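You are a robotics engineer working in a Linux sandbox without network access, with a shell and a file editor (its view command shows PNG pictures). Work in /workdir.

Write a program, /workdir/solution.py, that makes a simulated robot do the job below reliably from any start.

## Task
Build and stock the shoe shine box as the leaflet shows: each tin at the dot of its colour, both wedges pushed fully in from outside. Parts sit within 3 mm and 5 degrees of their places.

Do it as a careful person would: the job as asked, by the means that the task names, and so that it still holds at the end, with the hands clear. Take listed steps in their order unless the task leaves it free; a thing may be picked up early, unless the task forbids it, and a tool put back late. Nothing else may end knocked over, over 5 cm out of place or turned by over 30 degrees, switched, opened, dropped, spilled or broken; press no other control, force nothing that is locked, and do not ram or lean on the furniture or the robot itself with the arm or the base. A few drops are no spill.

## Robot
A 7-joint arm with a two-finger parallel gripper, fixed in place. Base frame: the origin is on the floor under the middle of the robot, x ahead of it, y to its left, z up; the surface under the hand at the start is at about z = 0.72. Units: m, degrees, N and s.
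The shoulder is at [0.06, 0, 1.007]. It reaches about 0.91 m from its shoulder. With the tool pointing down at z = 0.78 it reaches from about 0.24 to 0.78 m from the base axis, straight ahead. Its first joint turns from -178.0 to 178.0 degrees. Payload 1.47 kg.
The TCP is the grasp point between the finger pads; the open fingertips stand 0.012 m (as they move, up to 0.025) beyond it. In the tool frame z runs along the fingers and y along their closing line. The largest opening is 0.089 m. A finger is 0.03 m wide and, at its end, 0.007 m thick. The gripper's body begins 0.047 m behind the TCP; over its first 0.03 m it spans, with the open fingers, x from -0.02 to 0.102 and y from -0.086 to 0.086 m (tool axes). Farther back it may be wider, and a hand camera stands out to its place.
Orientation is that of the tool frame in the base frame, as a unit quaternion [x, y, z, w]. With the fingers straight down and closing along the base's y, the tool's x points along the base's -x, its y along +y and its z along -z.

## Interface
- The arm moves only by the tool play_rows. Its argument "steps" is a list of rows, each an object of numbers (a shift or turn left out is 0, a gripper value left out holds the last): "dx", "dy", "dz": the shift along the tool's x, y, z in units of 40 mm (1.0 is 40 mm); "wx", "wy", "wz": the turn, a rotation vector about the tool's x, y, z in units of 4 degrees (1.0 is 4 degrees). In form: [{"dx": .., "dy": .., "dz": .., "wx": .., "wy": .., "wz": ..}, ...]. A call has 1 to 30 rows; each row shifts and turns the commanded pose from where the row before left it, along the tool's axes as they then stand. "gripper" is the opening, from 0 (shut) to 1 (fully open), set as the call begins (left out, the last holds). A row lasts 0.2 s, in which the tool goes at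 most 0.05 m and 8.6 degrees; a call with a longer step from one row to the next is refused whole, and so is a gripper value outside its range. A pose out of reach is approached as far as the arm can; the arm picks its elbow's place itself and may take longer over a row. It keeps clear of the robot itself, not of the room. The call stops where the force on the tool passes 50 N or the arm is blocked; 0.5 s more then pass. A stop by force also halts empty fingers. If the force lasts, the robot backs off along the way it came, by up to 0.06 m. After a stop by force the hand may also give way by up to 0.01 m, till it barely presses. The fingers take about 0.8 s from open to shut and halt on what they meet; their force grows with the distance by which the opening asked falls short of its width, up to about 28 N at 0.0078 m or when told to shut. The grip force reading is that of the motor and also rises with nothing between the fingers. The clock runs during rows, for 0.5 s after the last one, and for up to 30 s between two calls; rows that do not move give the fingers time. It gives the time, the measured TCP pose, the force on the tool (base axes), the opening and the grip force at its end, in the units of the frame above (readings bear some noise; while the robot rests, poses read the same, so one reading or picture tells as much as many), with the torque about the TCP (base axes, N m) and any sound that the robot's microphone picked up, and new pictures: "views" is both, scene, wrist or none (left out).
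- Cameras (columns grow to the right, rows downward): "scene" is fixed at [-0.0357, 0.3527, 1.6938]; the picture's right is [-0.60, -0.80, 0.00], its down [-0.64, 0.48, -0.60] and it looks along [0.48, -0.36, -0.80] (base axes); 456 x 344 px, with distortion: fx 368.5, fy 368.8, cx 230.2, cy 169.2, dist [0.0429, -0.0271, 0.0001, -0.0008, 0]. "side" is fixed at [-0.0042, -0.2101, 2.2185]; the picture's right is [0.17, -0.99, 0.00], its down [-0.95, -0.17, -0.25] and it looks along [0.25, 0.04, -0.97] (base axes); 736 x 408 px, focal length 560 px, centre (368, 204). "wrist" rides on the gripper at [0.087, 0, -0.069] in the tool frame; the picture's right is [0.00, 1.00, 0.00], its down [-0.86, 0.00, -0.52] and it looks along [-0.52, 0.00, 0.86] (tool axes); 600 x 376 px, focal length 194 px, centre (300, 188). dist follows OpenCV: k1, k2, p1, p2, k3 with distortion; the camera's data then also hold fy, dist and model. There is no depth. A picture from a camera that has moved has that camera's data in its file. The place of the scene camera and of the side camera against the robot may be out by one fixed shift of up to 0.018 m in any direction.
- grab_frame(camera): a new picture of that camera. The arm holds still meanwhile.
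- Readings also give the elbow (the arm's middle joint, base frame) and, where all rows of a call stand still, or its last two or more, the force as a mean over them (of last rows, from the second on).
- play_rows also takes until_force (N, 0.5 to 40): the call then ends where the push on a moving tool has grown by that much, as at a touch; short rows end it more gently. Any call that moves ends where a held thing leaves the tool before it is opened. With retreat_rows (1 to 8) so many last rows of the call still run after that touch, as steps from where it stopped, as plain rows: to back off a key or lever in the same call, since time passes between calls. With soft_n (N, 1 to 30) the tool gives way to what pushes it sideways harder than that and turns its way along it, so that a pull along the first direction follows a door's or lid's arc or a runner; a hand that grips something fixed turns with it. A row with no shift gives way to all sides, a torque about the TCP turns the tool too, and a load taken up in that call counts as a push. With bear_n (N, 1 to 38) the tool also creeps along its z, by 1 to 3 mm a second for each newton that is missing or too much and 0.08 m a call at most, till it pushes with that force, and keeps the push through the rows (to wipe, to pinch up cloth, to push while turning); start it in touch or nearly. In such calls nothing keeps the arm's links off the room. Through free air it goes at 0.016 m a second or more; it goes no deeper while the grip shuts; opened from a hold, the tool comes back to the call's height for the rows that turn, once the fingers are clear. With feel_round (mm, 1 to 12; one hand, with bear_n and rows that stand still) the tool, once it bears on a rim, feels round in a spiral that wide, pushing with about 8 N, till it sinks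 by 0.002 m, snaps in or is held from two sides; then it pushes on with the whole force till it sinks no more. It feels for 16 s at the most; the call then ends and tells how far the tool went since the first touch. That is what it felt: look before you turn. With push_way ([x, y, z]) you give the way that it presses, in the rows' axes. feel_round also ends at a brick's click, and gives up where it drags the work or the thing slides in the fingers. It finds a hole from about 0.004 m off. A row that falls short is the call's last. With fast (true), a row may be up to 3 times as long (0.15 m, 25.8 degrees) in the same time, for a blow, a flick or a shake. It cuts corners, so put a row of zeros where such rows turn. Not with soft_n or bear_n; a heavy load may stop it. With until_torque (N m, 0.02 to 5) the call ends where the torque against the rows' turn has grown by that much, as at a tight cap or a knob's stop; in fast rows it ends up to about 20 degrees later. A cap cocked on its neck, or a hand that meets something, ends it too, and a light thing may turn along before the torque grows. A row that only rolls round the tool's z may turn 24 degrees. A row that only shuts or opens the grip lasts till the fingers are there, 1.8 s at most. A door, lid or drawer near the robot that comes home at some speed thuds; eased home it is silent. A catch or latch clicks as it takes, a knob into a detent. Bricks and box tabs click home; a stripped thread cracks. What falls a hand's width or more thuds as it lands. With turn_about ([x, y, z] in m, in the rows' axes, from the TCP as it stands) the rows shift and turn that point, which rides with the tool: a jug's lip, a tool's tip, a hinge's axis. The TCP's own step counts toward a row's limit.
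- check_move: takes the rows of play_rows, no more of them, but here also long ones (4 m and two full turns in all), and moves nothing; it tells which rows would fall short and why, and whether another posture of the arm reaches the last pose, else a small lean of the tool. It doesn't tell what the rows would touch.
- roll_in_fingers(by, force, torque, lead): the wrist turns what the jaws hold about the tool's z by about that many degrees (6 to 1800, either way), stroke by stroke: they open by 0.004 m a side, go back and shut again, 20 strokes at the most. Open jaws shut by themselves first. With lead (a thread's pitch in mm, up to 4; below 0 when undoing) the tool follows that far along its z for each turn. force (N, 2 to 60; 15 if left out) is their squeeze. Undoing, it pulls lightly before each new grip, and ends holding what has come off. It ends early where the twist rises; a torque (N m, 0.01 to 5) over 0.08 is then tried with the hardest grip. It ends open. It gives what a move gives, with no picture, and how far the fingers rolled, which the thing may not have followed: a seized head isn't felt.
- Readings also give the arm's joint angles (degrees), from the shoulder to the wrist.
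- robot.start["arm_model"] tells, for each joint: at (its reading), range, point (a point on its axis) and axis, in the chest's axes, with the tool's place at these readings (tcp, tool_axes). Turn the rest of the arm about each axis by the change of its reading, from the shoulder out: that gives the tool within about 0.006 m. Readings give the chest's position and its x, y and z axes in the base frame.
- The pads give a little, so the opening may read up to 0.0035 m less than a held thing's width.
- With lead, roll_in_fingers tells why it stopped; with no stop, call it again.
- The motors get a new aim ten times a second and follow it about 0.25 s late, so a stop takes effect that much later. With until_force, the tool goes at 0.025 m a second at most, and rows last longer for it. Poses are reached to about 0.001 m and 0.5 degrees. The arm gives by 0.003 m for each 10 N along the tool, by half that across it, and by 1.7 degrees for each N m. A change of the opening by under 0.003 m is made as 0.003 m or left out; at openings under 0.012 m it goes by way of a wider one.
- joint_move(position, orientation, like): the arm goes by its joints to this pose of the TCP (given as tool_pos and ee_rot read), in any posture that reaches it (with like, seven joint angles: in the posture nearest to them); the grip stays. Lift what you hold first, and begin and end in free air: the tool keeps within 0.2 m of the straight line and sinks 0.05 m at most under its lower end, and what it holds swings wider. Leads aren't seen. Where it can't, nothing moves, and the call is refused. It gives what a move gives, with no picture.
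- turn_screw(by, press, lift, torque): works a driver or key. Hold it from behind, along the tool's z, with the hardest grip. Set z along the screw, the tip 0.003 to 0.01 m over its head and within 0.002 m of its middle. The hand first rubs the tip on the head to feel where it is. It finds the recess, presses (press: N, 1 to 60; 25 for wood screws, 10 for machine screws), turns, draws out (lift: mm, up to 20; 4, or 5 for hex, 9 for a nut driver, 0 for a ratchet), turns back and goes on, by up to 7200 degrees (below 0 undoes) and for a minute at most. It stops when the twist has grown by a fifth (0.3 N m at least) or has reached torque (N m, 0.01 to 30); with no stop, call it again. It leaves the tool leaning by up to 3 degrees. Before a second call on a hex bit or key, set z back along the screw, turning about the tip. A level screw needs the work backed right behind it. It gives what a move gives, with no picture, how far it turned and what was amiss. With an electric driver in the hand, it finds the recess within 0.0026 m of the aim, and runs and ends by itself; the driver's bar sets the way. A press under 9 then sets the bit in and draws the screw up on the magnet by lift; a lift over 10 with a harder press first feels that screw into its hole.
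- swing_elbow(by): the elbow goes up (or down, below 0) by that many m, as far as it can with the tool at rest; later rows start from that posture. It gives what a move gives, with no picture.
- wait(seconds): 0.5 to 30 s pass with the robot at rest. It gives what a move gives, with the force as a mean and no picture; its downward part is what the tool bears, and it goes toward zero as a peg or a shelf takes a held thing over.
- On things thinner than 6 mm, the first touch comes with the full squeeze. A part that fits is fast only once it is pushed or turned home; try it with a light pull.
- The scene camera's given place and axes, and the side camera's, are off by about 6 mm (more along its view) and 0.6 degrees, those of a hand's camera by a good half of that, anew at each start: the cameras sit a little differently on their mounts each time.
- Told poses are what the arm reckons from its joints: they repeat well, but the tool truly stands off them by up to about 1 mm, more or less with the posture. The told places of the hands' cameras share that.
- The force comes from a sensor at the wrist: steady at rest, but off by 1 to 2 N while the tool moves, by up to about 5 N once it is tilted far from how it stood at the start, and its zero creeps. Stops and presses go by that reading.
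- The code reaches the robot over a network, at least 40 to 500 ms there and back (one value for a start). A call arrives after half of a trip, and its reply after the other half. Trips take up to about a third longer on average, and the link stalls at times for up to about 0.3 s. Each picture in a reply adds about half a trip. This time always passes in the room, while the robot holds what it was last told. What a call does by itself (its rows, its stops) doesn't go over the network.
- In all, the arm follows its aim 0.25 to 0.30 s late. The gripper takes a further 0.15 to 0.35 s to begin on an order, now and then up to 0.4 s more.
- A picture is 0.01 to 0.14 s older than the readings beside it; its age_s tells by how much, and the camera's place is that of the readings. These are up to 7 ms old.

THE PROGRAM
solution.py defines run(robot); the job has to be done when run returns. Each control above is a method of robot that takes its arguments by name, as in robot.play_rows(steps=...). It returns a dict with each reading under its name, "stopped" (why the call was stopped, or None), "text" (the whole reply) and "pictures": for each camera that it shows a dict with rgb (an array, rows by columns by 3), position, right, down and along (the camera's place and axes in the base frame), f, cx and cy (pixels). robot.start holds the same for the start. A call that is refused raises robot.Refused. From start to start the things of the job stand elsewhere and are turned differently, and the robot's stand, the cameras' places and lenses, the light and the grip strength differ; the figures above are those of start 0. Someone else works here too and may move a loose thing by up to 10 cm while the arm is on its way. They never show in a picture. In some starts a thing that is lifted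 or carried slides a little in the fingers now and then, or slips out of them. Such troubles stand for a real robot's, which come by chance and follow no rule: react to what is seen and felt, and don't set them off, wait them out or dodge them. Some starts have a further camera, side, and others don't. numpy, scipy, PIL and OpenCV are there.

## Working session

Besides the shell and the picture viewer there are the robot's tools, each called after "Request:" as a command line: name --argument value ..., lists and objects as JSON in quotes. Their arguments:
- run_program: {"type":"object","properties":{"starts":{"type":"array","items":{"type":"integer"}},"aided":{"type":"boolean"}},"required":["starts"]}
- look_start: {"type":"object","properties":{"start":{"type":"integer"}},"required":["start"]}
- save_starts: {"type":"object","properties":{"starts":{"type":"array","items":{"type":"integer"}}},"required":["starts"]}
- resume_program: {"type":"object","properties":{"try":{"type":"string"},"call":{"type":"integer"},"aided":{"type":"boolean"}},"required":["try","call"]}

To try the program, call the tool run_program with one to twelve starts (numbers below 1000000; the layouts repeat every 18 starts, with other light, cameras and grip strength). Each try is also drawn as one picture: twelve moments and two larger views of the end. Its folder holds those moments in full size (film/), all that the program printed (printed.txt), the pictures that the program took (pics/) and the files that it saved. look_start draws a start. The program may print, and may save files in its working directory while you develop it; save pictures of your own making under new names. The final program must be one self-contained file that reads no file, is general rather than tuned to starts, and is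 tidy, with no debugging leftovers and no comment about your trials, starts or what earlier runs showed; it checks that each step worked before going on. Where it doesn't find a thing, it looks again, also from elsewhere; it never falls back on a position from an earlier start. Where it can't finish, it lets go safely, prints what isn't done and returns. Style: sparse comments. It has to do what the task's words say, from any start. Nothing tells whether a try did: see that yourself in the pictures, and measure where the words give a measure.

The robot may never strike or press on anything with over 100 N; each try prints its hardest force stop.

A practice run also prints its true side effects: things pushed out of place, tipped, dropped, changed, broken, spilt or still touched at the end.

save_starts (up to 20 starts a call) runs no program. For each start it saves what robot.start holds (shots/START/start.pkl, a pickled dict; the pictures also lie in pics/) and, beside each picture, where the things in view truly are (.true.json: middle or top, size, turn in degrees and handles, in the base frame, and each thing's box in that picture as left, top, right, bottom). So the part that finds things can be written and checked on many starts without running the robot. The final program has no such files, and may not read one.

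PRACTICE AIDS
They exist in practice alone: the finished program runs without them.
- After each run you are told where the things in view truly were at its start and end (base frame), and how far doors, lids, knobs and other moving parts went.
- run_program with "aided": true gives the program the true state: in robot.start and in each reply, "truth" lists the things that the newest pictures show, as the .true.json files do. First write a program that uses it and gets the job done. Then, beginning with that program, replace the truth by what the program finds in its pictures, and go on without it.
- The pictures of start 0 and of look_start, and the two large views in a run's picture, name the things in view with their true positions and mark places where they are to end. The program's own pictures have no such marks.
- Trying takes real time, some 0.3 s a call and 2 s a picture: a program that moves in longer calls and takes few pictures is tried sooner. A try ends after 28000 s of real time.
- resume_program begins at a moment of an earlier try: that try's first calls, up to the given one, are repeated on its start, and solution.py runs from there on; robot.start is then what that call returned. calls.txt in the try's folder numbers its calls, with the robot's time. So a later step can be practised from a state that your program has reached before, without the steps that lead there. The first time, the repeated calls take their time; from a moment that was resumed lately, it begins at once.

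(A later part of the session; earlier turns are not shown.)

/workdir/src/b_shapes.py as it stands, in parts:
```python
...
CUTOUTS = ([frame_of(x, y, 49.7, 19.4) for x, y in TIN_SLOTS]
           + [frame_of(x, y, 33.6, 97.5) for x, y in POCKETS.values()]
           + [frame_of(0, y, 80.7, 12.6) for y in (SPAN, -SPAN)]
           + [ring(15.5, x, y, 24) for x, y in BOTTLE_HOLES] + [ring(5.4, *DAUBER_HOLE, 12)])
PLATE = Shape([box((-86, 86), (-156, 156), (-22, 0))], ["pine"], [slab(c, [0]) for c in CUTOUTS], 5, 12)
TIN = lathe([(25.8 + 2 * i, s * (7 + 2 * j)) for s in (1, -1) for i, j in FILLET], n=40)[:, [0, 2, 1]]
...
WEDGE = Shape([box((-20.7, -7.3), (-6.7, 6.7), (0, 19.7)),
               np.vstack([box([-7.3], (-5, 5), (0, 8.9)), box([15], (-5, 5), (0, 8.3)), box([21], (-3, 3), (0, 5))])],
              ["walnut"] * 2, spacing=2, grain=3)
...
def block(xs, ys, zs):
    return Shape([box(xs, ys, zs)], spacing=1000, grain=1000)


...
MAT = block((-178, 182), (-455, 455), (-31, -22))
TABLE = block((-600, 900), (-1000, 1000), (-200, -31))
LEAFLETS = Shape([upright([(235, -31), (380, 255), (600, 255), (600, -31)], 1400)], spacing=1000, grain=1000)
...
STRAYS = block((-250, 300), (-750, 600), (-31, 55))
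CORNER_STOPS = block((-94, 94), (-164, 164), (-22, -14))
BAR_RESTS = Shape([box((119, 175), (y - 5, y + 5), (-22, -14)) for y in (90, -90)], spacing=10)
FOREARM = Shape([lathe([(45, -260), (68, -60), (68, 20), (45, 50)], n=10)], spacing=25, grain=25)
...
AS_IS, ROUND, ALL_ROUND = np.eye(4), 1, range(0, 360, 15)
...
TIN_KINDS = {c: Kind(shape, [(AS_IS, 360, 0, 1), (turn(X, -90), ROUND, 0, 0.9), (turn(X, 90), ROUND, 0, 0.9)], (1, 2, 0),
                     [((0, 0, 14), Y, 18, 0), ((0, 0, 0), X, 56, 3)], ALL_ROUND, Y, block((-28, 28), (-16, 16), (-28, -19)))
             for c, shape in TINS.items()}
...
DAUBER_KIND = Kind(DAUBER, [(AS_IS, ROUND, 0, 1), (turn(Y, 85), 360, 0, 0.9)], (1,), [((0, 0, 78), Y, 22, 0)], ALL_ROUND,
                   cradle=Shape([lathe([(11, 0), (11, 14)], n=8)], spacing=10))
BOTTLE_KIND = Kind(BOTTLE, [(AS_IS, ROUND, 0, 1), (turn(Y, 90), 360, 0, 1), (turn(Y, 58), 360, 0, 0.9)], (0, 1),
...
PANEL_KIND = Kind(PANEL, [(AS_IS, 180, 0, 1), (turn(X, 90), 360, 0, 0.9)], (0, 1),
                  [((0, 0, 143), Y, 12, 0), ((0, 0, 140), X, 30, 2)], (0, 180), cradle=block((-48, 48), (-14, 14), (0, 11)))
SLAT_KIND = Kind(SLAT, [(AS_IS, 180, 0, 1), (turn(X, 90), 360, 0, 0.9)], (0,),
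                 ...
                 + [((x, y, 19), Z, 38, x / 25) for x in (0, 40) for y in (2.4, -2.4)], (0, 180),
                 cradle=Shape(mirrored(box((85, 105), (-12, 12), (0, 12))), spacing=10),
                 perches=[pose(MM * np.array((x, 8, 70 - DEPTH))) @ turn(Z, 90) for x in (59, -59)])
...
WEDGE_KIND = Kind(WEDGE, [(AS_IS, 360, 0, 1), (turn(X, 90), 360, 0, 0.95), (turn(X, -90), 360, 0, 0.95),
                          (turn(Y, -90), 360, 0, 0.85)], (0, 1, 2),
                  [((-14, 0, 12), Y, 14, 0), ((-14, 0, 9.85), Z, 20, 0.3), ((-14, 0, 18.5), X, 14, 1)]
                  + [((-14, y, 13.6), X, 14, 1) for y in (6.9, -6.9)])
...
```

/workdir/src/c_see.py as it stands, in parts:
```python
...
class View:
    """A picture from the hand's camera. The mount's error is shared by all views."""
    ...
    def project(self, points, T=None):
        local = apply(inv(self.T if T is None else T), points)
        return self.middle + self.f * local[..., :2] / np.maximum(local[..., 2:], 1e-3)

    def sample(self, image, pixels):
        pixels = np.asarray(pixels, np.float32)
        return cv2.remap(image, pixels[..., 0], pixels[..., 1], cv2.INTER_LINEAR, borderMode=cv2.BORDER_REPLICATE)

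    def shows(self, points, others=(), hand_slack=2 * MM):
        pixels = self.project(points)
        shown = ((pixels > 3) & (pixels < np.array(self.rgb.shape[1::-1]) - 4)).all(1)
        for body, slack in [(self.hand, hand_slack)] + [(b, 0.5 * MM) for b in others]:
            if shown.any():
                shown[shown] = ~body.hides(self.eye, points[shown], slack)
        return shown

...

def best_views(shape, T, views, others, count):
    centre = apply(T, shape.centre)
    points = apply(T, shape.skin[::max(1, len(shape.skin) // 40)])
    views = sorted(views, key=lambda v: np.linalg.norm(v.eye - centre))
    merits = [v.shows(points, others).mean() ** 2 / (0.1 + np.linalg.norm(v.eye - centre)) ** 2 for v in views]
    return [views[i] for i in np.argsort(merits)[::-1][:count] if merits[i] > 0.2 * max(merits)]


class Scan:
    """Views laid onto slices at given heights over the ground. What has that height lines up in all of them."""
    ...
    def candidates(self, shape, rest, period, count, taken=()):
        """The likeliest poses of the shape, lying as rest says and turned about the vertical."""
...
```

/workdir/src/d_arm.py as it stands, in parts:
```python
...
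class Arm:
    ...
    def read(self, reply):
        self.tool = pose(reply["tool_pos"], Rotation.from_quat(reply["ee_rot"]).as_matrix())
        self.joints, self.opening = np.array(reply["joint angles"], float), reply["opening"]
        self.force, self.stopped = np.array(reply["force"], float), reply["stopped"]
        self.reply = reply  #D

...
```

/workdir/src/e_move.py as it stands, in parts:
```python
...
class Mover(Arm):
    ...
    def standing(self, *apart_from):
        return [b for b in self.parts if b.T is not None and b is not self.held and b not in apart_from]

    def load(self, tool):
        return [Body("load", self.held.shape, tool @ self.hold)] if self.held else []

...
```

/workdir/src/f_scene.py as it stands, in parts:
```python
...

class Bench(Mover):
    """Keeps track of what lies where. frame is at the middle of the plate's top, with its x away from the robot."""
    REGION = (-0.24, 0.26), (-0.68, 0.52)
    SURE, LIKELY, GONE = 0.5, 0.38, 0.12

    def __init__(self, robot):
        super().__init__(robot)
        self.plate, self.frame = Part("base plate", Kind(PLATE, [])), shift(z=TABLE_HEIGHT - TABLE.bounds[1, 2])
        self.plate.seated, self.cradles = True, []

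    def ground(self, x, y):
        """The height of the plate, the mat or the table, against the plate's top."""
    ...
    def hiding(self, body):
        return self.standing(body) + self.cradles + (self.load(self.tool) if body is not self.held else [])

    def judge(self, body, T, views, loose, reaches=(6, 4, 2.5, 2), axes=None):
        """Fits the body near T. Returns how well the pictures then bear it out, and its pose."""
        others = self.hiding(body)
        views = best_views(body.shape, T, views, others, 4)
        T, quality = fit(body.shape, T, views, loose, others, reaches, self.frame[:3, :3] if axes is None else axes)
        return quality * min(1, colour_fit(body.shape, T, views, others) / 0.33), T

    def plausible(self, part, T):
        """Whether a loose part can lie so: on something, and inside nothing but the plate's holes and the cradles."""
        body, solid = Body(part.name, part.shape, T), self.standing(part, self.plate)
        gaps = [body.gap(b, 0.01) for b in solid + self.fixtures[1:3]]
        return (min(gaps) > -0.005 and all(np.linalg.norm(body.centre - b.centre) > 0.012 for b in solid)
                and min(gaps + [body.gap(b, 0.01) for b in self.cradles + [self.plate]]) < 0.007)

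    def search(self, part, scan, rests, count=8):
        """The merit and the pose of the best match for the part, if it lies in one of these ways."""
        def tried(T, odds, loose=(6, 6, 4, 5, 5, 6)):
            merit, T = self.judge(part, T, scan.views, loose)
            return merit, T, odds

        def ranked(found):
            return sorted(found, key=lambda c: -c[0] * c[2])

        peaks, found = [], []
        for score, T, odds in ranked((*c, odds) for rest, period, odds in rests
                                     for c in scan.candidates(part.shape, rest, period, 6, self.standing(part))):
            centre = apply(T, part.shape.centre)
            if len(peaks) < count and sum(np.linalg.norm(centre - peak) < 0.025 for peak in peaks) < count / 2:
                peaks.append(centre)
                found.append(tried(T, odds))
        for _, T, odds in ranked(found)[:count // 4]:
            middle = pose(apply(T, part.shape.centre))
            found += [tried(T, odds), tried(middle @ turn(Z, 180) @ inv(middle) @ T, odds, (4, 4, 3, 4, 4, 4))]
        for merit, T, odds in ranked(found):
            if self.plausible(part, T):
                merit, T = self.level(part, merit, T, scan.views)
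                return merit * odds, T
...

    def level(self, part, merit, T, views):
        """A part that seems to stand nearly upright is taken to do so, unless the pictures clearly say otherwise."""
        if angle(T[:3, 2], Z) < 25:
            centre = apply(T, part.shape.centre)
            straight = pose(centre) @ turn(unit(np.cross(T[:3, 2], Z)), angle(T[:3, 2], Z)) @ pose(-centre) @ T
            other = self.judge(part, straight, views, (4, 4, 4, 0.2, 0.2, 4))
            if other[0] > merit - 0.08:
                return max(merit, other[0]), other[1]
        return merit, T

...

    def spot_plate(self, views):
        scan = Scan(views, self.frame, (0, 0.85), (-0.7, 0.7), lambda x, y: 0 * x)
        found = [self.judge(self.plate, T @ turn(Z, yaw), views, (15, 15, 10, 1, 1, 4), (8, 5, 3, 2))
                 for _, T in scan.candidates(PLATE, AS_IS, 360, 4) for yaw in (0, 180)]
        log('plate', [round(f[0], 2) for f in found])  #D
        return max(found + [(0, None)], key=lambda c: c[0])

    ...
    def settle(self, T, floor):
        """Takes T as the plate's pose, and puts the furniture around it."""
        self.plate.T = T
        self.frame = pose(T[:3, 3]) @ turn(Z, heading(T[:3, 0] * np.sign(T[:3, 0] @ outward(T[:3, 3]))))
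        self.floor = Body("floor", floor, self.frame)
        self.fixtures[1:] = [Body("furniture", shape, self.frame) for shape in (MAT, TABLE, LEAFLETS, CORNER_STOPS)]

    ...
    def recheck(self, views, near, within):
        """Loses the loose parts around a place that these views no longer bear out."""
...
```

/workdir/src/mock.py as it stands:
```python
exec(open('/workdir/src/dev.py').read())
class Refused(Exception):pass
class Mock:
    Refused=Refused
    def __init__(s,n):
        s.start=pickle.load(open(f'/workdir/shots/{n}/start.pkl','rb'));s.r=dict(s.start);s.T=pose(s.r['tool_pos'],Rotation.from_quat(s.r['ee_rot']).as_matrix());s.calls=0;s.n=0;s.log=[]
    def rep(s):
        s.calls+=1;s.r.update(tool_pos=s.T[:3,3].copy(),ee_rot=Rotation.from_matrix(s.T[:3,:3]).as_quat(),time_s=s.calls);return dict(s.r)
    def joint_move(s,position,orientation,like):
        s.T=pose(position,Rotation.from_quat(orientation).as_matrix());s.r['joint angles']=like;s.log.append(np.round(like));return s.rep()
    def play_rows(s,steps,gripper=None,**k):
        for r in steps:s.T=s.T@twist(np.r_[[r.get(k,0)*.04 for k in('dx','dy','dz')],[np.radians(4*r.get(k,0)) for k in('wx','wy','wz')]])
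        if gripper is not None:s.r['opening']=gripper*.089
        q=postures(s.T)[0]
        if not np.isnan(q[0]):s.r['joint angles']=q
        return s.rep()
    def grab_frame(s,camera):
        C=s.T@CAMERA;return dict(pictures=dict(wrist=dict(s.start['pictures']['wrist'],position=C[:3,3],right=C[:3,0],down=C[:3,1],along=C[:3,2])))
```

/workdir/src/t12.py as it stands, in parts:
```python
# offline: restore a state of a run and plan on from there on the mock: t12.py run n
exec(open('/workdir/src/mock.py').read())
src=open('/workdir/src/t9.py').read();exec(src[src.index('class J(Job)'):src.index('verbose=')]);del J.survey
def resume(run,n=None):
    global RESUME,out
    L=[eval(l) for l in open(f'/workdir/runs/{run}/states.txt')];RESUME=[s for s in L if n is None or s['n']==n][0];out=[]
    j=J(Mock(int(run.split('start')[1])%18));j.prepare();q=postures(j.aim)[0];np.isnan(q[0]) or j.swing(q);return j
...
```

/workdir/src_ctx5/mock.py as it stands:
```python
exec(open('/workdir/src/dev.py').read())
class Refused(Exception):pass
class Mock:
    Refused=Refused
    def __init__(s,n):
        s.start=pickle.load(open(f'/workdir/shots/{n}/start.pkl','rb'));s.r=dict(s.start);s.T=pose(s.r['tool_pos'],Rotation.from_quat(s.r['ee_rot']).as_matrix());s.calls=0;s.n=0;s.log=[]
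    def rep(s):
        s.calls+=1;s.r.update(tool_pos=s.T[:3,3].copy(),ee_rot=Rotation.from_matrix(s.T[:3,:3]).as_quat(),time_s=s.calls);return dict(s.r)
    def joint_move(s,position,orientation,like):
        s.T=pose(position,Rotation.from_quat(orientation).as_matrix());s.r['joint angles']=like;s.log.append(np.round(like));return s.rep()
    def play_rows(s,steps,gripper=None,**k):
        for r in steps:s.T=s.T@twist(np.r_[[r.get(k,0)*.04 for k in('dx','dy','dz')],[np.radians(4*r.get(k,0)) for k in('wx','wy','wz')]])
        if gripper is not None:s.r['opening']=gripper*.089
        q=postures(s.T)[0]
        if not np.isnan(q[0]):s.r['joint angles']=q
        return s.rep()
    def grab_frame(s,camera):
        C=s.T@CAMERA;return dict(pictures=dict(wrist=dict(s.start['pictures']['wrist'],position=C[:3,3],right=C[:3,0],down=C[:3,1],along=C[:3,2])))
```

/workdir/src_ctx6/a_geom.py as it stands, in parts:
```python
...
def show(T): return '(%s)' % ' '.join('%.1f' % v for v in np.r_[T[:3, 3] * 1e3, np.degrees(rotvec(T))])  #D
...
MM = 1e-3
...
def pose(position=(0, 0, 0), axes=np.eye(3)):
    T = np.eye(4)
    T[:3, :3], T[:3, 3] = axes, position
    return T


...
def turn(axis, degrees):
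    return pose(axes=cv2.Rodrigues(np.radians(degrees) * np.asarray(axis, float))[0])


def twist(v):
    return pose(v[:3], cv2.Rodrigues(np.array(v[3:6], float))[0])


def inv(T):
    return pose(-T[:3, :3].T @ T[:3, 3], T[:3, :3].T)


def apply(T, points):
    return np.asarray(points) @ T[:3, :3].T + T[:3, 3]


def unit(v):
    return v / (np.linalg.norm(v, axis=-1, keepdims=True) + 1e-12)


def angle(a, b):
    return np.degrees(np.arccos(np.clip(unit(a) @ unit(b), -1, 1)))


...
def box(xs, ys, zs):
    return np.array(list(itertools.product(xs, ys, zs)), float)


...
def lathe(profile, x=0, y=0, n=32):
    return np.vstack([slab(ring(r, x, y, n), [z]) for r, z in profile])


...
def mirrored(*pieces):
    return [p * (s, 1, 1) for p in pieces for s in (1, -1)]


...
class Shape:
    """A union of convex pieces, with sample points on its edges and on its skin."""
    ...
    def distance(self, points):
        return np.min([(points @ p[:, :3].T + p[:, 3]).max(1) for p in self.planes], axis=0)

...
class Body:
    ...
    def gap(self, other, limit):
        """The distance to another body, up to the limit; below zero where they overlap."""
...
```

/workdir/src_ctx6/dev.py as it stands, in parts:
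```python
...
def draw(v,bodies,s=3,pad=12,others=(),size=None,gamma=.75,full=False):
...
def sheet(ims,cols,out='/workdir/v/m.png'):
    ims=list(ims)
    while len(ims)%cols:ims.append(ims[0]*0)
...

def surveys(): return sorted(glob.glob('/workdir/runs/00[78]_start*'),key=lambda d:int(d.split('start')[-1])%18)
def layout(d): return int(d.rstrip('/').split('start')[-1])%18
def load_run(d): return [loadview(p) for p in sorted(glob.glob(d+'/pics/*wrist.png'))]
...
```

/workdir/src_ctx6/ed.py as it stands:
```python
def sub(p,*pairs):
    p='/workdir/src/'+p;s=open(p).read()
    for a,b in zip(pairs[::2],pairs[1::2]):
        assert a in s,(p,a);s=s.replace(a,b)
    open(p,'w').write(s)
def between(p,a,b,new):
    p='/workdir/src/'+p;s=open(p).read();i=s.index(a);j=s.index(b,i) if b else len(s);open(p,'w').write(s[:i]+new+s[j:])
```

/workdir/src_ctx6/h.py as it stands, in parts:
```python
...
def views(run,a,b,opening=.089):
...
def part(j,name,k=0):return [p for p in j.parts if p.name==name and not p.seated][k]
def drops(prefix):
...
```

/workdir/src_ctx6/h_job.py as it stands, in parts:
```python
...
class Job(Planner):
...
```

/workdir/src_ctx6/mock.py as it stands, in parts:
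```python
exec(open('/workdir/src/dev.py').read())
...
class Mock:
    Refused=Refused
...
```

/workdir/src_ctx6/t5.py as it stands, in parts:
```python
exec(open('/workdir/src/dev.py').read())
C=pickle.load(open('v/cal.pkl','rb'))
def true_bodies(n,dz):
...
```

View /workdir/v/m.png

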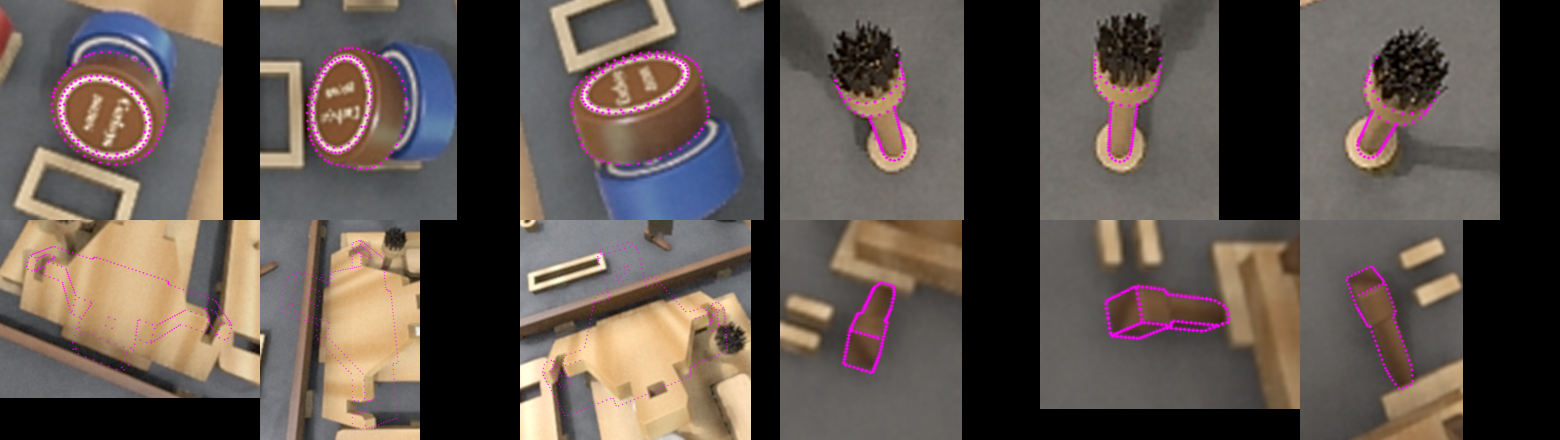

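```bash
cd /workdir; export OMP_NUM_THREADS=1 OPENBLAS_NUM_THREADS=1; python - <<'E'
exec(open('/workdir/src/ed.py').read())
sub('b_shapes.py','''(turn(Y, -90), 360, 0, 0.85)], (0, 1, 2),''','''(turn(Y, -90), 360, 0, 0.85), (turn(Y, -154) @ turn(Z, 0), 360, 0, 0.9)], (0, 1, 2),''')
between('f_scene.py','    def plausible(self','    def level(','''    def plausible(self, part, T):
        """Whether a loose part can lie so: on something, and inside nothing but the plate's holes and the cradles."""
        body, others = Body(part.name, part.shape, T), self.standing(part, self.plate)
        gaps = [body.gap(b, 0.01) for b in others + self.fixtures[1:3] + self.cradles + [self.plate]]
        depths = [0.005 if b.seated else 0.009 for b in others] + [0.005, 0.005]
        return (min(gaps) < 0.007 and all(gap > -depth for gap, depth in zip(gaps, depths))
                and all(np.linalg.norm(body.centre - b.centre) > 0.012 for b in others))

    def weigh(self, part, T, views, odds, loose=(6, 6, 4, 5, 5, 6)):
        """Judges a guess at a loose part. One that few views show counts for less."""
        merit, T = self.judge(part, T, views, loose)
        if merit < self.GONE or not self.plausible(part, T):
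            return Guess(0, T, odds)
        return Guess(merit * odds * min(1, 0.55 + 0.15 * len(best_views(part.shape, T, views, self.hiding(part), 3))), T, odds)

    def search(self, part, scan, rests, count, rounds=0, ruled_out=()):
        """The best guess at the part, if it lies in one of these ways. Each round shakes the best guesses and fits them anew."""
        taken, rng = self.standing(part) + list(ruled_out), np.random.default_rng(0)
        peaks = [Guess(score * odds * 0.9 ** rank, T, odds) for rest, period, odds in rests
                 for rank, (score, T) in enumerate(scan.candidates(part.shape, rest, period, 6, taken))]
        found = [self.weigh(part, T, scan.views, odds) for _, T, odds in ranked(peaks)[:count]]
        for shakes in [[turn(Z, 180), AS_IS]] + [None] * rounds:
            for _, T, odds in distinct(ranked(found), part.shape)[:3 + rounds]:
                middle = pose(apply(T, part.shape.centre))
                for shake in shakes or [twist(rng.normal(0, 1, 6) * np.repeat((0.003, 0.004 / part.shape.radius), 3)) for _ in range(5)]:
                    found.append(self.weigh(part, middle @ shake @ inv(middle) @ T, scan.views, odds, (5, 5, 5, 8, 8, 8)))
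        return ranked(found + [Guess(0, None, 0)])[0]

''')
sub('f_scene.py','''class Bench(Mover):''','''# The odds, which the merit includes, are those of the way in which the part lies.
Guess = namedtuple("Guess", "merit T odds")


def ranked(guesses):
    return sorted(guesses, key=lambda guess: -guess.merit)


def distinct(guesses, shape):
    kept = []
    for guess in guesses:
        if all(np.abs(apply(guess.T, shape.bounds) - apply(other.T, shape.bounds)).max() > 0.005 for other in kept):
            kept.append(guess)
    return kept


class Bench(Mover):''')
E
cat > src/t19.py <<'E'
# offline: usual vs leaning search on the local views after each induced drop
exec(open('/workdir/src/h.py').read())
log=lambda *a,**k:None
D=list(drops('017'));ims=[]
for i in map(int,sys.argv[1:]):
    run,n,name,at=D[i];j=resume(run,n);p=[p for p in j.parts if p.name==name and p.T is None][0]
    V=views(run,n,n+14,0)[:3];x,y=at[:2];reg=(x-.2,x+.2),(y-.2,y+.2)
    t=time.time();j.recheck(V,apply(j.frame,(x,y,0)),.2)
    a=j.search(p,Scan(V,j.frame,*reg,j.ground),p.kind.rests,16);t1=time.time()
    b=j.search(p,Scan(V,j.frame,*reg,lambda x,y:0*x-.031,np.clip(p.shape.radius/18,.0025,.0045)),p.kind.leans,120,4)
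    f=lambda c:'%.2f %s'%(c[0],c[1] is not None and '%s up %s'%((apply(inv(j.frame)@c[1],p.shape.centre)*1e3).round(),c[1][2,:3].round(2)))
    print(i,run[-2:],name,len(V),'|',f(a),'|',f(b),'| %.0f %.0f s'%(t1-t,time.time()-t1),flush=True)
    for c in (a,b):
        B=Body('',p.shape,c[1]) if c[1] is not None else None
        ims.append(draw(best_views(p.shape,c[1],V,j.hiding(p),1)[0],[B],size=(200,200),pad=15) if B else np.zeros((200,200,3),'u1'))
sheet(ims,8,'/workdir/v/m%s.png'%sys.argv[1])
E
python - <<'E'
exec(open('/workdir/src/dev.py').read())
H=ConvexHull(WEDGE.corners)
print(np.unique(H.equations[:,:3].round(2),axis=0)); print(WEDGE_KIND.rests[-1][0][2,:3])
E
(python src/t19.py 2 5 11 24 29 41 36 > v/o1.txt 2>&1 &  python src/t19.py 13 14 16 18 40 39 37 20 > v/o2.txt 2>&1; wait); cat v/o1.txt v/o2.txt
```

```text
[[-1.   -0.   -0.  ]
 [-0.   -1.   -0.  ]
 [-0.   -0.   -1.  ]
 [-0.    0.    1.  ]
 [-0.    1.   -0.  ]
 [ 0.08 -1.   -0.  ]
 [ 0.08  1.   -0.  ]
 [ 0.32 -0.95 -0.  ]
 [ 0.32  0.95  0.  ]
 [ 0.46  0.    0.89]
 [ 0.48  0.    0.88]
 [ 1.   -0.   -0.  ]]
[ 0.438  0.    -0.899]
2 73 brown tin 3 | 0.50 [131. 373.   7.] up [0.   0.08 1.  ] | 0.66 [131. 376.   6.] up [ 0.84 -0.54  0.05] | 1 18 s
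5 74 slat 3 | 0.45 [  6. 183. -14.] up [ 0.    0.97 -0.26] | 0.73 [ 10. 183.  -9.] up [ 0.    0.87 -0.5 ] | 2 31 s
11 77 dauber 3 | 0.33 [ 112. -348.   29.] up [-0.05  0.02  1.  ] | 0.69 [  96. -231.   21.] up [-0.7   0.17  0.69] | 1 10 s
24 82 slat 3 | 0.39 [   4. -193.    0.] up [-0.1  -0.02  0.99] | 0.54 [  13. -183.   -8.] up [-0.    0.9  -0.43] | 1 22 s
29 83 end panel 3 | 0.18 [   1. -104.   76.] up [ 0. -0.  1.] | 0.35 [  30. -133.   37.] up [ 0.03 -0.62  0.78] | 2 37 s
41 89 wedge 3 | 0.51 [  96. -107.   -4.] up [ 0.45 -0.01 -0.89] | 0.59 [  97. -107.  -15.] up [-0.16  0.87 -0.47] | 1 11 s
36 86 wedge 3 | 0.72 [-88. 142. -18.] up [0.26 0.02 0.97] | 0.68 [-84. 143. -17.] up [ 0.24 -0.96  0.14] | 1 18 s
13 79 black tin 3 | 0.57 [ 40. 295.  -2.] up [ 0.05  1.   -0.04] | 0.60 [ 39. 295.  -2.] up [ 0.15  0.99 -0.06] | 2 21 s
14 79 red tin 3 | 0.83 [ -8. 393.   6.] up [0.   0.02 1.  ] | 0.77 [ -8. 393.   6.] up [ 0.96 -0.02  0.27] | 1 17 s
16 79 dauber 3 | 0.61 [  73. -322.  -11.] up [-1.   -0.03  0.08] | 0.66 [  73. -322.  -11.] up [-0.88  0.48  0.08] | 1 17 s
18 79 wedge 2 | 0.65 [-99. -74. -16.] up [ 0.01  1.   -0.09] | 0.62 [-99. -74. -16.] up [ 0.    1.   -0.09] | 1 18 s
40 89 slat 3 | 0.77 [  11. -196.    5.] up [ 0.05 -0.    1.  ] | 0.69 [  11. -196.    5.] up [ 0.05 -0.    1.  ] | 2 28 s
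39 89 dauber 3 | 0.64 [  71. -354.  -12.] up [-1.    0.01  0.06] | 0.67 [  71. -354.  -12.] up [-0.79  0.61  0.06] | 1 14 s
37 89 black tin 3 | 0.72 [ 37. 388.  -3.] up [-0.04 -1.    0.03] | 0.73 [ 37. 388.  -3.] up [ 0.   -1.   -0.05] | 2 19 s
20 82 black tin 3 | 0.66 [ 40. 386.  -3.] up [ 0.04 -1.   -0.03] | 0.67 [ 40. 386.  -3.] up [ 0.02 -1.    0.05] | 2 19 s
```

View /workdir/v/m2.png

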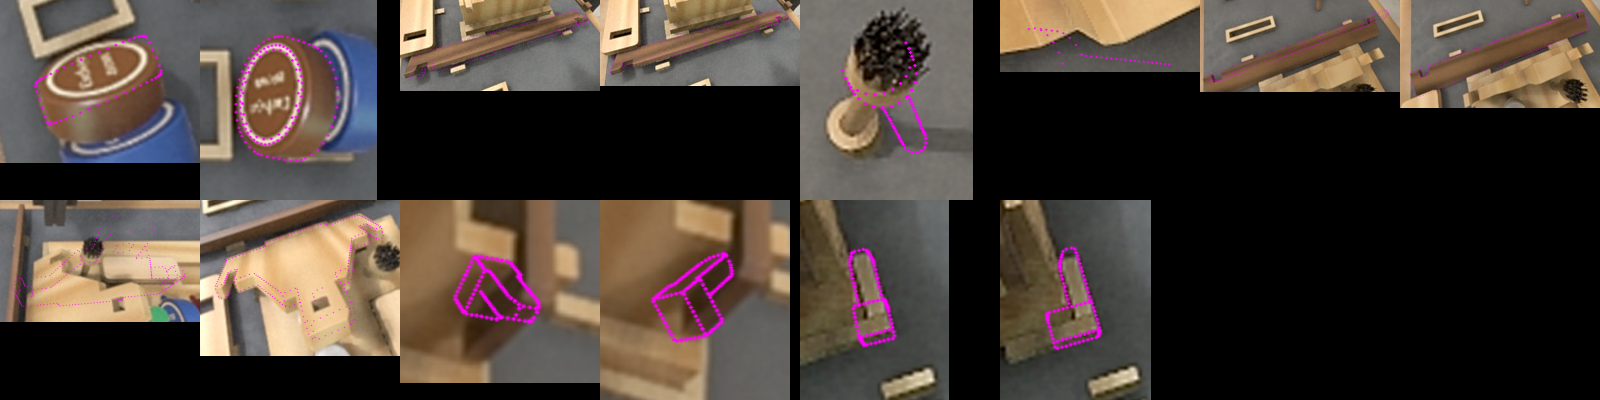

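```bash
cd /workdir; export OMP_NUM_THREADS=1 OPENBLAS_NUM_THREADS=1; cat > src/t14.py <<'E'
exec(open('/workdir/src/mock.py').read())
C=pickle.load(open('v/cal.pkl','rb'));D={layout(d):d for d in surveys()}
ims=[]
for n in (0,):
    V=load_run(D[n])[3:];P,View.mount=C[n];j=Job(Mock(n));j.settle(P,STRAYS)
    for (cx,cy,z) in ((-80,150,-14),(80,150,-14),(-80,-150,-14),(80,-150,-14),(147,90,-14)):
        x,y=np.meshgrid(np.arange(-40,40,.25)+cx,np.arange(-40,40,.25)+cy,indexing='ij');W=apply(j.frame,MM*np.dstack([x,y,0*x+z]))
        c=W[160,160];v=min([v for v in V if v.shows(W[::40,::40].reshape(-1,3)).all()],key=lambda v:np.linalg.norm((v.eye-c-.02*np.r_[np.sign(cx),np.sign(cy),0])[:2]))
        im=v.sample(v.rgb,v.project(W))[...,::-1].copy()
        for k in range(-40,40,10):
            cv2.line(im,(0,(k+40)*4),(6,(k+40)*4),(0,0,255));cv2.putText(im,str(cx+k),(7,(k+40)*4+4),0,.3,(0,255,255));cv2.line(im,((k+40)*4,0),((k+40)*4,6),(0,0,255));cv2.putText(im,str(cy+k),((k+40)*4-10,16),0,.3,(0,255,255))
        ims.append(im)
sheet(ims,5)
E
python src/t14.py
```

```text
(no output)
```

View /workdir/v/m.png

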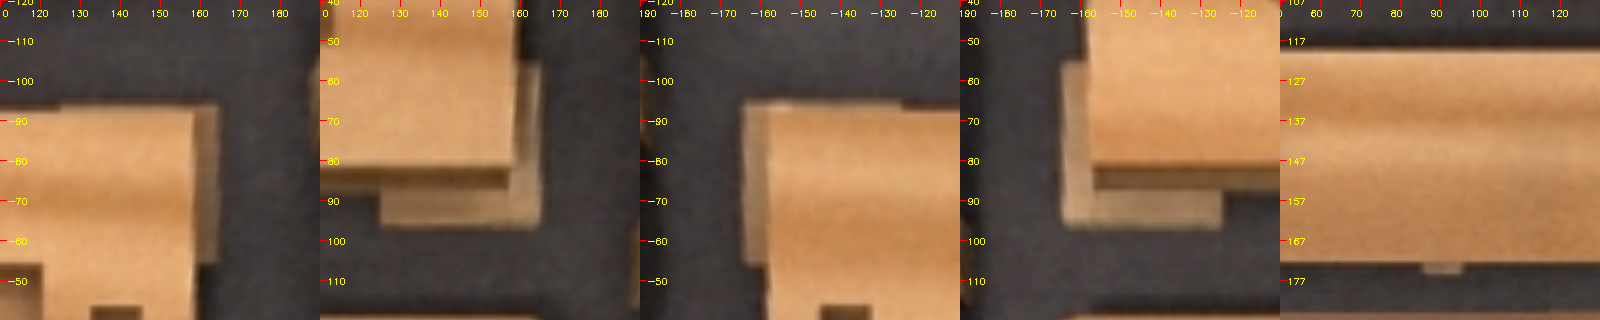

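```bash
cd /workdir; export OMP_NUM_THREADS=1 OPENBLAS_NUM_THREADS=1; python - <<'E'
exec(open('/workdir/src/ed.py').read())
sub('b_shapes.py','''turn(Y, -154) @ turn(Z, 0)''','turn(Y, 153)',
'''CORNER_STOPS = block((-94, 94), (-164, 164), (-22, -14))''','''CORNER_STOPS = Shape(mirrored(*(box((55, 95), ys, (-22, -14)) for ys in ((125, 165), (-165, -125)))), spacing=8, grain=12)''',
'''PLATE = Shape(''','''HOLES = MM * np.array([(np.min(c, 0) - 3, np.max(c, 0) + 3) for c in CUTOUTS])
PLATE = Shape(''')
sub('f_scene.py','(MAT, TABLE, LEAFLETS, CORNER_STOPS)','(MAT, TABLE, CORNER_STOPS, LEAFLETS)')
sub('c_see.py','''def best_views(shape, T, views, others, count):
    centre = apply(T, shape.centre)
    points = apply(T, shape.skin[::max(1, len(shape.skin) // 40)])
    views = sorted(views, key=lambda v: np.linalg.norm(v.eye - centre))
    merits = [v.shows(points, others).mean() ** 2 / (0.1 + np.linalg.norm(v.eye - centre)) ** 2 for v in views]
    return [views[i] for i in np.argsort(merits)[::-1][:count] if merits[i] > 0.2 * max(merits)]
''','''def best_views(shape, T, views, others):
    """Up to four views that show the shape best, and the sum of the shares of it that they show."""
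    centre, points = apply(T, shape.centre), apply(T, shape.skin[::max(1, len(shape.skin) // 40)])
    shares = np.array([view.shows(points, others).mean() for view in views])
    merits = shares / [0.1 + np.linalg.norm(view.eye - centre) for view in views]
    best = [i for i in np.argsort(-merits)[:4] if merits[i] > 0.45 * merits.max()]
    return [views[i] for i in best], shares[best].sum()
''')
sub('f_scene.py','''        views = best_views(body.shape, T, views, others, 4)
''','''        views, _ = best_views(body.shape, T, views, others)
''')
between('f_scene.py','    def plausible(self','    def spot_plate(','''    def plausible(self, part, T):
        """Whether a loose part can lie so: on something, and inside nothing but a hole or a cradle of its kind."""
        body, others = Body(part.name, part.shape, T), self.standing(part, self.plate)
        own = [c for c in self.cradles if c.shape is part.kind.cradle]
        solid = [b for b in others + self.fixtures[1:] + self.cradles if b not in own]
        gaps = [body.gap(b, 0.01) for b in solid + own + [self.plate]]
        sunk = apply(inv(self.plate.T) @ T, part.shape.probes)
        sunk = sunk[PLATE.distance(sunk) < -0.005, None, :2]
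        return (min(gaps) < 0.01 and ((sunk > HOLES[:, 0]) & (sunk < HOLES[:, 1])).all(2).any(1).all()
                and all(gap > (-0.009 if b in others and not b.seated else -0.005) for gap, b in zip(gaps, solid))
                and all(np.linalg.norm(body.centre - b.centre) > 0.012 for b in others))

    def weigh(self, part, T, views, odds, loose=(6, 6, 4, 5, 5, 6)):
        """Judges a guess at a loose part. It counts for less if the views show little of it."""
        views, shown = best_views(part.shape, T, views, self.hiding(part))
        merit, T = self.judge(part, T, views, loose) if views else (0, T)
        return Guess(merit * odds * min(1, 0.5 + 0.22 * shown) * self.plausible(part, T), T, odds)

    def search(self, part, scan, rests, count, shakes=(), ruled_out=()):
        """The best guess at the part, if it lies in one of these ways. After each shake the best are fitted anew."""
        taken, rng = self.standing(part) + list(ruled_out), np.random.default_rng(0)
        peaks = [Guess(score * odds * 0.9 ** rank, T, odds) for rest, period, odds in rests
                 for rank, (score, T) in enumerate(scan.candidates(part.shape, rest, period, 6, taken))]
        found = [self.weigh(part, T, scan.views, odds) for _, T, odds in ranked(peaks)[:count]]
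        scale = MM * np.repeat((1, 1.5 / part.shape.radius), 3)
        for changes in [[turn(Z, 180), AS_IS]] + [[twist(size * scale * rng.normal(size=6)) for _ in range(5)] for size in shakes]:
            for _, T, odds in distinct(ranked(found), part.shape)[:3 + len(shakes)]:
                middle = pose(apply(T, part.shape.centre))
                found += [self.weigh(part, middle @ change @ inv(middle) @ T, scan.views, odds, (5, 5, 5, 7, 7, 7)) for change in changes]
        return self.level(part, ranked(found)[0], scan.views) if found else Guess(0, None, 0)

    def level(self, part, guess, views):
        """A part that seems to stand nearly upright is taken to do so, unless the pictures clearly say otherwise."""
        merit, T, odds = guess
        if angle(T[:3, 2], Z) < 25:
            middle = pose(apply(T, part.shape.centre))
            straight = middle @ turn(unit(np.cross(T[:3, 2], Z)), angle(T[:3, 2], Z)) @ inv(middle) @ T
            other = self.weigh(part, straight, views, odds, (4, 4, 4, 0.2, 0.2, 4))
            if other.merit > merit - 0.08:
                return Guess(max(merit, other.merit), other.T, odds)
        return guess

    def guess(self, part, scan, ruled_out=()):
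        rests = part.kind.rests
        return ranked(self.search(part, scan, some, 8, (), ruled_out) for some in (rests[:1], rests[1:]))[0]

    def guess_near(self, part, views, place, reach, ruled_out=()):
        """The best guess around a place. If the part isn't plainly at rest, it may lean on other things."""
        region = [(middle - reach, middle + reach) for middle in apply(inv(self.frame), place)[:2]]
        best = self.guess(part, Scan(views, self.frame, *region, self.ground), ruled_out)
        if best.merit < self.PLAIN:
            flat = Scan(views, self.frame, *region, lambda x, y: 0 * x + TABLE.bounds[1, 2], np.clip(part.shape.radius / 18, 0.0025, 0.0045))
            best = ranked([best, self.search(part, flat, part.kind.leans, 100, (5, 4, 3, 2), ruled_out)])[0]
        return best

''')
sub('f_scene.py','SURE, LIKELY, GONE = 0.5, 0.38, 0.12','PLAIN, SURE, LIKELY, GONE = 0.72, 0.5, 0.38, 0.12')
E
cat > src/t19.py <<'E'
# offline: guess_near on the local views after each induced drop
exec(open('/workdir/src/h.py').read())
log=lambda *a,**k:None
D=list(drops('017'));ims=[]
for i in map(int,sys.argv[1:]):
    run,n,name,at=D[i];j=resume(run,n);p=[p for p in j.parts if p.name==name and p.T is None][0]
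    V=views(run,n,n+14,0)[:3];x,y=at[:2];near=apply(j.frame,(x,y,0))
    t=time.time();j.recheck(V,near,.2);c=j.guess_near(p,V,near,.2)
    f=lambda c:'%.2f %s'%(c[0],c[1] is not None and '%s up %s'%((apply(inv(j.frame)@c[1],p.shape.centre)*1e3).round(),c[1][2,:3].round(2)))
    print(i,run[-2:],name,len(V),'|',f(c),'| %.0f s'%(time.time()-t),flush=True)
    B=Body('',p.shape,c[1]) if c[1] is not None else None
    ims.append(draw(best_views(p.shape,c[1],V,j.hiding(p))[0][0],[B],size=(200,200),pad=15) if B else np.zeros((200,200,3),'u1'))
sheet(ims,8,'/workdir/v/m%s.png'%sys.argv[1])
E
(python src/t19.py 2 5 11 24 29 41 36 0 1 3 4 6 7 8 9 10 12 13 14 15 16 > v/o1.txt 2>&1 &  python src/t19.py 17 18 19 20 21 22 23 25 26 27 28 30 31 32 33 34 35 37 38 39 40 42 > v/o2.txt 2>&1; wait); cat v/o1.txt v/o2.txt
```

```text
2 73 brown tin 3 | 0.65 [131. 376.   6.] up [ 0.81 -0.54 -0.25] | 18 s
5 74 slat 3 | 0.72 [ 11. 183. -10.] up [ 0.    0.87 -0.5 ] | 30 s
11 77 dauber 3 | 0.41 [  70. -165.    6.] up [-0.99  0.11  0.06] | 11 s
24 82 slat 3 | 0.57 [  14. -183.   -8.] up [-0.    0.9  -0.44] | 21 s
29 83 end panel 3 | 0.38 [  32. -132.   41.] up [0.02 0.63 0.77] | 38 s
41 89 wedge 3 | 0.60 [ -64. -188.  -16.] up [-0.41  0.09  0.91] | 16 s
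36 86 wedge 3 | 0.71 [-88. 142. -18.] up [0.25 0.02 0.97] | 20 s
0 72 top bar 3 | 0.88 [163.  -2.  -3.] up [0. 0. 1.] | 3 s
1 72 footrest 3 | 0.90 [-141.  108.   -9.] up [0. 0. 1.] | 3 s
3 73 end panel 3 | 0.73 [ 46. 294.  -4.] up [ 0.    1.   -0.06] | 2 s
4 73 top bar 3 | 0.88 [163.  -0.  -3.] up [-0.  0.  1.] | 3 s
6 74 wedge 3 | 0.76 [ -94. -245.  -13.] up [-0.  0.  1.] | 1 s
7 77 brown tin 3 | 0.78 [ 84. 326.   9.] up [-0. -0.  1.] | 2 s
8 77 black brush 3 | 0.75 [  49. -352.    7.] up [-0.01  0.86 -0.51] | 24 s
9 77 bottle 3 | 0.89 [  9. -74.  39.] up [ 0. -0.  1.] | 2 s
10 77 bottle 3 | 0.72 [  53. -290.   -7.] up [-1.    0.02 -0.01] | 2 s
12 77 footrest 3 | 0.93 [-33. 313.  -9.] up [-0.  0.  1.] | 3 s
13 79 black tin 3 | 0.60 [ 39. 295.  -2.] up [ 0.08  1.   -0.02] | 21 s
14 79 red tin 3 | 0.83 [ -8. 393.   7.] up [ 0. -0.  1.] | 2 s
15 79 bottle 3 | 0.91 [ -93. -327.   17.] up [-0.  0.  1.] | 2 s
16 79 dauber 3 | 0.66 [  73. -322.  -11.] up [-0.9   0.43  0.08] | 17 s
17 79 slat 3 | 0.69 [  15. -185.   -7.] up [ 0.02  0.99 -0.15] | 22 s
18 79 wedge 2 | 0.71 [-99. -74. -16.] up [ 0.01  1.   -0.09] | 19 s
19 79 footrest 3 | 0.88 [-112.  404.   -9.] up [0. 0. 1.] | 3 s
20 82 black tin 3 | 0.67 [ 40. 386.  -3.] up [ 0.03 -1.    0.05] | 20 s
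21 82 brown tin 3 | 0.75 [ 85. 334.  10.] up [0. 0. 1.] | 2 s
22 82 black brush 3 | 0.80 [-111. -433.   -5.] up [-0.  0.  1.] | 2 s
23 82 beige brush 3 | 0.78 [ 143. -474.  -13.] up [-0.  0.  1.] | 2 s
25 82 top bar 3 | 0.86 [164.   0.  -3.] up [0. 0. 1.] | 3 s
26 82 wedge 3 | 0.74 [-131.  139.  -13.] up [-0.02  1.   -0.01] | 1 s
27 83 black brush 3 | 0.74 [  44. -397.   -5.] up [ 0.    1.   -0.01] | 21 s
28 83 bottle 3 | 0.75 [  75. -351.   -7.] up [-1.    0.01  0.02] | 2 s
30 85 footrest 3 | 0.89 [-74. 400.  -9.] up [-0.  0.  1.] | 3 s
31 86 brown tin 3 | 0.80 [133. 382.  -3.] up [-0.01 -1.    0.02] | 2 s
32 86 bottle 3 | 0.91 [ -32. -252.   17.] up [ 0. -0.  1.] | 1 s
33 86 bottle 3 | 0.91 [ 135. -422.   17.] up [ 0. -0.  1.] | 1 s
34 86 dauber 3 | 0.67 [ 165. -361.   -8.] up [-0.82 -0.49 -0.29] | 16 s
35 86 end panel 3 | 0.75 [ 67. 224.  55.] up [ 0. -0.  1.] | 2 s
37 89 black tin 3 | 0.72 [ 37. 388.  -3.] up [-0.05 -1.    0.03] | 2 s
38 89 black brush 3 | 0.71 [ 146. -440.   -4.] up [0. 0. 1.] | 22 s
39 89 dauber 3 | 0.66 [  71. -354.  -12.] up [-0.89  0.44  0.07] | 17 s
40 89 slat 3 | 0.77 [  11. -196.    5.] up [ 0.05 -0.    1.  ] | 3 s
42 89 footrest 3 | 0.86 [-139.  403.   -8.] up [-0.  0.  1.] | 3 s
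```

```bash
cd /workdir; export OMP_NUM_THREADS=1 OPENBLAS_NUM_THREADS=1; python - <<'E'
exec(open('/workdir/src/ed.py').read())
sub('b_shapes.py','box((55, 95), ys, (-22, -14))','box((55, 95), ys, (-34, -14))',
'(y - 5, y + 5), (-22, -14))','(y - 5, y + 5), (-34, -14))',
'block((-28, 28), (-16, 16), (-28, -19))','block((-28, 28), (-16, 16), (-40, -19))',
'lathe([(11, 0), (11, 14)], n=8)','lathe([(11, -10), (11, 14)], n=8)',
'block((-48, 48), (-14, 14), (0, 11))','block((-48, 48), (-14, 14), (-10, 11))',
'box((85, 105), (-12, 12), (0, 12))','box((85, 105), (-12, 12), (-10, 12))')
between('f_scene.py','    def plausible(self','    def level(','''    def plausibility(self, part, T):
        """How well a loose part can lie so: borne by other things, and inside none but a hole or a cradle of its kind."""
        body, others = Body(part.name, part.shape, T), self.standing(part, self.plate)
        own = [c for c in self.cradles if c.shape is part.kind.cradle]
        solid = [b for b in others + self.fixtures[1:] + self.cradles if b not in own]
        points = apply(T, part.shape.probes)
        sunk = apply(inv(self.plate.T), points)
        sunk = sunk[PLATE.distance(sunk) < -0.005, None, :2]
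        if (any(body.gap(b, 0) < (-0.009 if b in others and not b.seated else -0.005) for b in solid)
                or any(np.linalg.norm(body.centre - b.centre) < 0.012 for b in others)
                or not ((sunk > HOLES[:, 0]) & (sunk < HOLES[:, 1])).all(2).any(1).all()):
            return 0
        if len(sunk) or any(body.gap(c, 0) < -0.004 for c in own):
            return 1
        near = [b for b in solid + own + [self.plate] if body.gap(b, 0.006) < 0.006]
        touching = np.any([b.shape.distance(apply(inv(b.T), points)) < 0.007 for b in near] + [[False] * len(points)], axis=0)
        if not touching.any():
            return 0.4
        base = cv2.convexHull(np.float32((points[touching] - body.centre)[:, :2] / MM))
        return 1 if cv2.pointPolygonTest(base, (0, 0), True) > -6 else 0.7

    def weigh(self, part, T, views, odds, loose=(6, 6, 4, 5, 5, 6)):
        """Judges a guess at a loose part. It counts for less if the views show little of it."""
        views, shown = best_views(part.shape, T, views, self.hiding(part))
        merit, T = self.judge(part, T, views, loose) if views else (0, T)
        return Guess(merit * odds * min(1, 0.5 + 0.22 * shown) * self.plausibility(part, T), T, odds)

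    def search(self, part, scan, rests, count, ruled_out):
        """Guesses at the part, if it lies in one of these ways."""
        peaks = [Guess(score * odds * 0.9 ** rank, T, odds) for rest, period, odds in rests for rank, (score, T)
                 in enumerate(scan.candidates(part.shape, rest, period, 6, self.standing(part) + list(ruled_out)))]
        return [self.weigh(part, T, scan.views, odds) for _, T, odds in ranked(peaks)[:count]]

    def vary(self, part, guesses, count, views, changes, odds=None):
        """Adds new fits that begin from the best guesses, turned and shifted about the part's middle."""
        middle = pose(part.shape.centre)
        return guesses + [self.weigh(part, guess.T @ middle @ change @ inv(middle), views, odds or guess.odds, (5, 5, 5, 7, 7, 7))
                          for guess in distinct(ranked(guesses), part.shape)[:count] for change in changes(guess.T)]

''')
between('f_scene.py','    def guess(self','    def spot_plate(','''    def guesses(self, part, scan, ruled_out=()):
        found = [guess for rests in (part.kind.rests[:1], part.kind.rests[1:]) for guess in self.search(part, scan, rests, 8, ruled_out)]
        return self.vary(part, found, 3, scan.views, lambda T: (AS_IS, turn(T[2, :3], 180)))

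    def choose(self, part, guesses, views):
        """The best guess. A part that seems to stand nearly upright is taken to do so, unless the pictures clearly say otherwise."""
        merit, T, odds = best = ranked(guesses + [Guess(0, None, 0)])[0]
        if merit and angle(T[:3, 2], Z) < 25:
            middle = pose(apply(T, part.shape.centre))
            straight = middle @ turn(unit(np.cross(T[:3, 2], Z)), angle(T[:3, 2], Z)) @ inv(middle) @ T
            other = self.weigh(part, straight, views, odds, (4, 4, 4, 0.2, 0.2, 4))
            if other.merit > merit - 0.08:
                return Guess(max(merit, other.merit), other.T, odds)
        return best

    def guess_near(self, part, views, place, reach, ruled_out=()):
        """The best guess around a place. If the part isn't plainly at rest, it may lean on other things."""
        region = [(middle - reach, middle + reach) for middle in apply(inv(self.frame), place)[:2]]
        found = self.guesses(part, Scan(views, self.frame, *region, self.ground), ruled_out)
        if self.choose(part, found, views).merit < self.PLAIN:
            pitch = np.clip(part.shape.radius / 18, 0.0025, 0.0045)
            flat = Scan(views, self.frame, *region, lambda x, y: 0 * x + TABLE.bounds[1, 2], pitch)
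            scale, rng = MM * np.repeat((1, 1.5 / part.shape.radius), 3), np.random.default_rng(0)
            found = self.vary(part, found, 3, views, lambda T: [twist(5 * scale * rng.normal(size=6)) for _ in range(10)], 0.9)
            found += self.search(part, flat, part.kind.leans, 100, ruled_out)
            found = self.vary(part, found, 4, views, lambda T: [turn(X, a) for a in (90, 180, 270)] + [turn(Y, 180), turn(Z, 180)], 0.9)
            for size in (5, 4, 3, 2):
                found = self.vary(part, found, 6, views, lambda T: [twist(size * scale * rng.normal(size=6)) for _ in range(5)], 0.9)
        return self.choose(part, found, views)

''')
s=open('/workdir/src/f_scene.py').read();i=s.index('    def level(');k=s.index('    def guesses(');open('/workdir/src/f_scene.py','w').write(s[:i]+s[k:])
E
(python src/t19.py 2 5 11 24 29 41 36 8 > v/o1.txt 2>&1 &  python src/t19.py 13 16 17 18 27 34 38 39 > v/o2.txt 2>&1; wait); cat v/o1.txt v/o2.txt
```

```text
2 73 brown tin 3 | 0.66 [131. 376.   6.] up [-0.45 -0.54 -0.71] | 21 s
5 74 slat 3 | 0.72 [ 11. 183.  -9.] up [-0.   -0.87 -0.5 ] | 32 s
11 77 dauber 3 | 0.65 [ 120. -353.   32.] up [-0.14  0.29  0.95] | 17 s
24 82 slat 3 | 0.57 [  13. -183.   -8.] up [ 0.   -0.9  -0.44] | 22 s
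29 83 end panel 3 | 0.20 [   9. -102.   75.] up [ 0.03 -0.04  1.  ] | 40 s
41 89 wedge 3 | 0.60 [ -63. -188.  -15.] up [0.33 0.07 0.94] | 20 s
36 86 wedge 3 | 0.56 [-83. 144.  -9.] up [ 0.07 -0.98 -0.21] | 22 s
8 77 black brush 3 | 0.77 [  48. -353.    4.] up [ 0.02 -0.94 -0.33] | 24 s
13 79 black tin 3 | 0.60 [ 39. 295.  -1.] up [ 0.02  0.98 -0.18] | 23 s
16 79 dauber 3 | 0.67 [  73. -322.  -11.] up [0.93 0.34 0.09] | 19 s
17 79 slat 3 | 0.70 [  15. -185.   -7.] up [-0.02 -0.99 -0.15] | 23 s
18 79 wedge 2 | 0.71 [-99. -74. -16.] up [ 0.01  1.   -0.09] | 18 s
27 83 black brush 3 | 0.74 [  44. -396.   -8.] up [ 0.03 -1.    0.04] | 22 s
34 86 dauber 3 | 0.67 [ 165. -361.   -7.] up [-0.78  0.56 -0.29] | 17 s
38 89 black brush 3 | 0.71 [ 146. -440.   -4.] up [0. 0. 1.] | 23 s
39 89 dauber 3 | 0.67 [  71. -354.  -12.] up [ 0.73 -0.68  0.07] | 19 s
```

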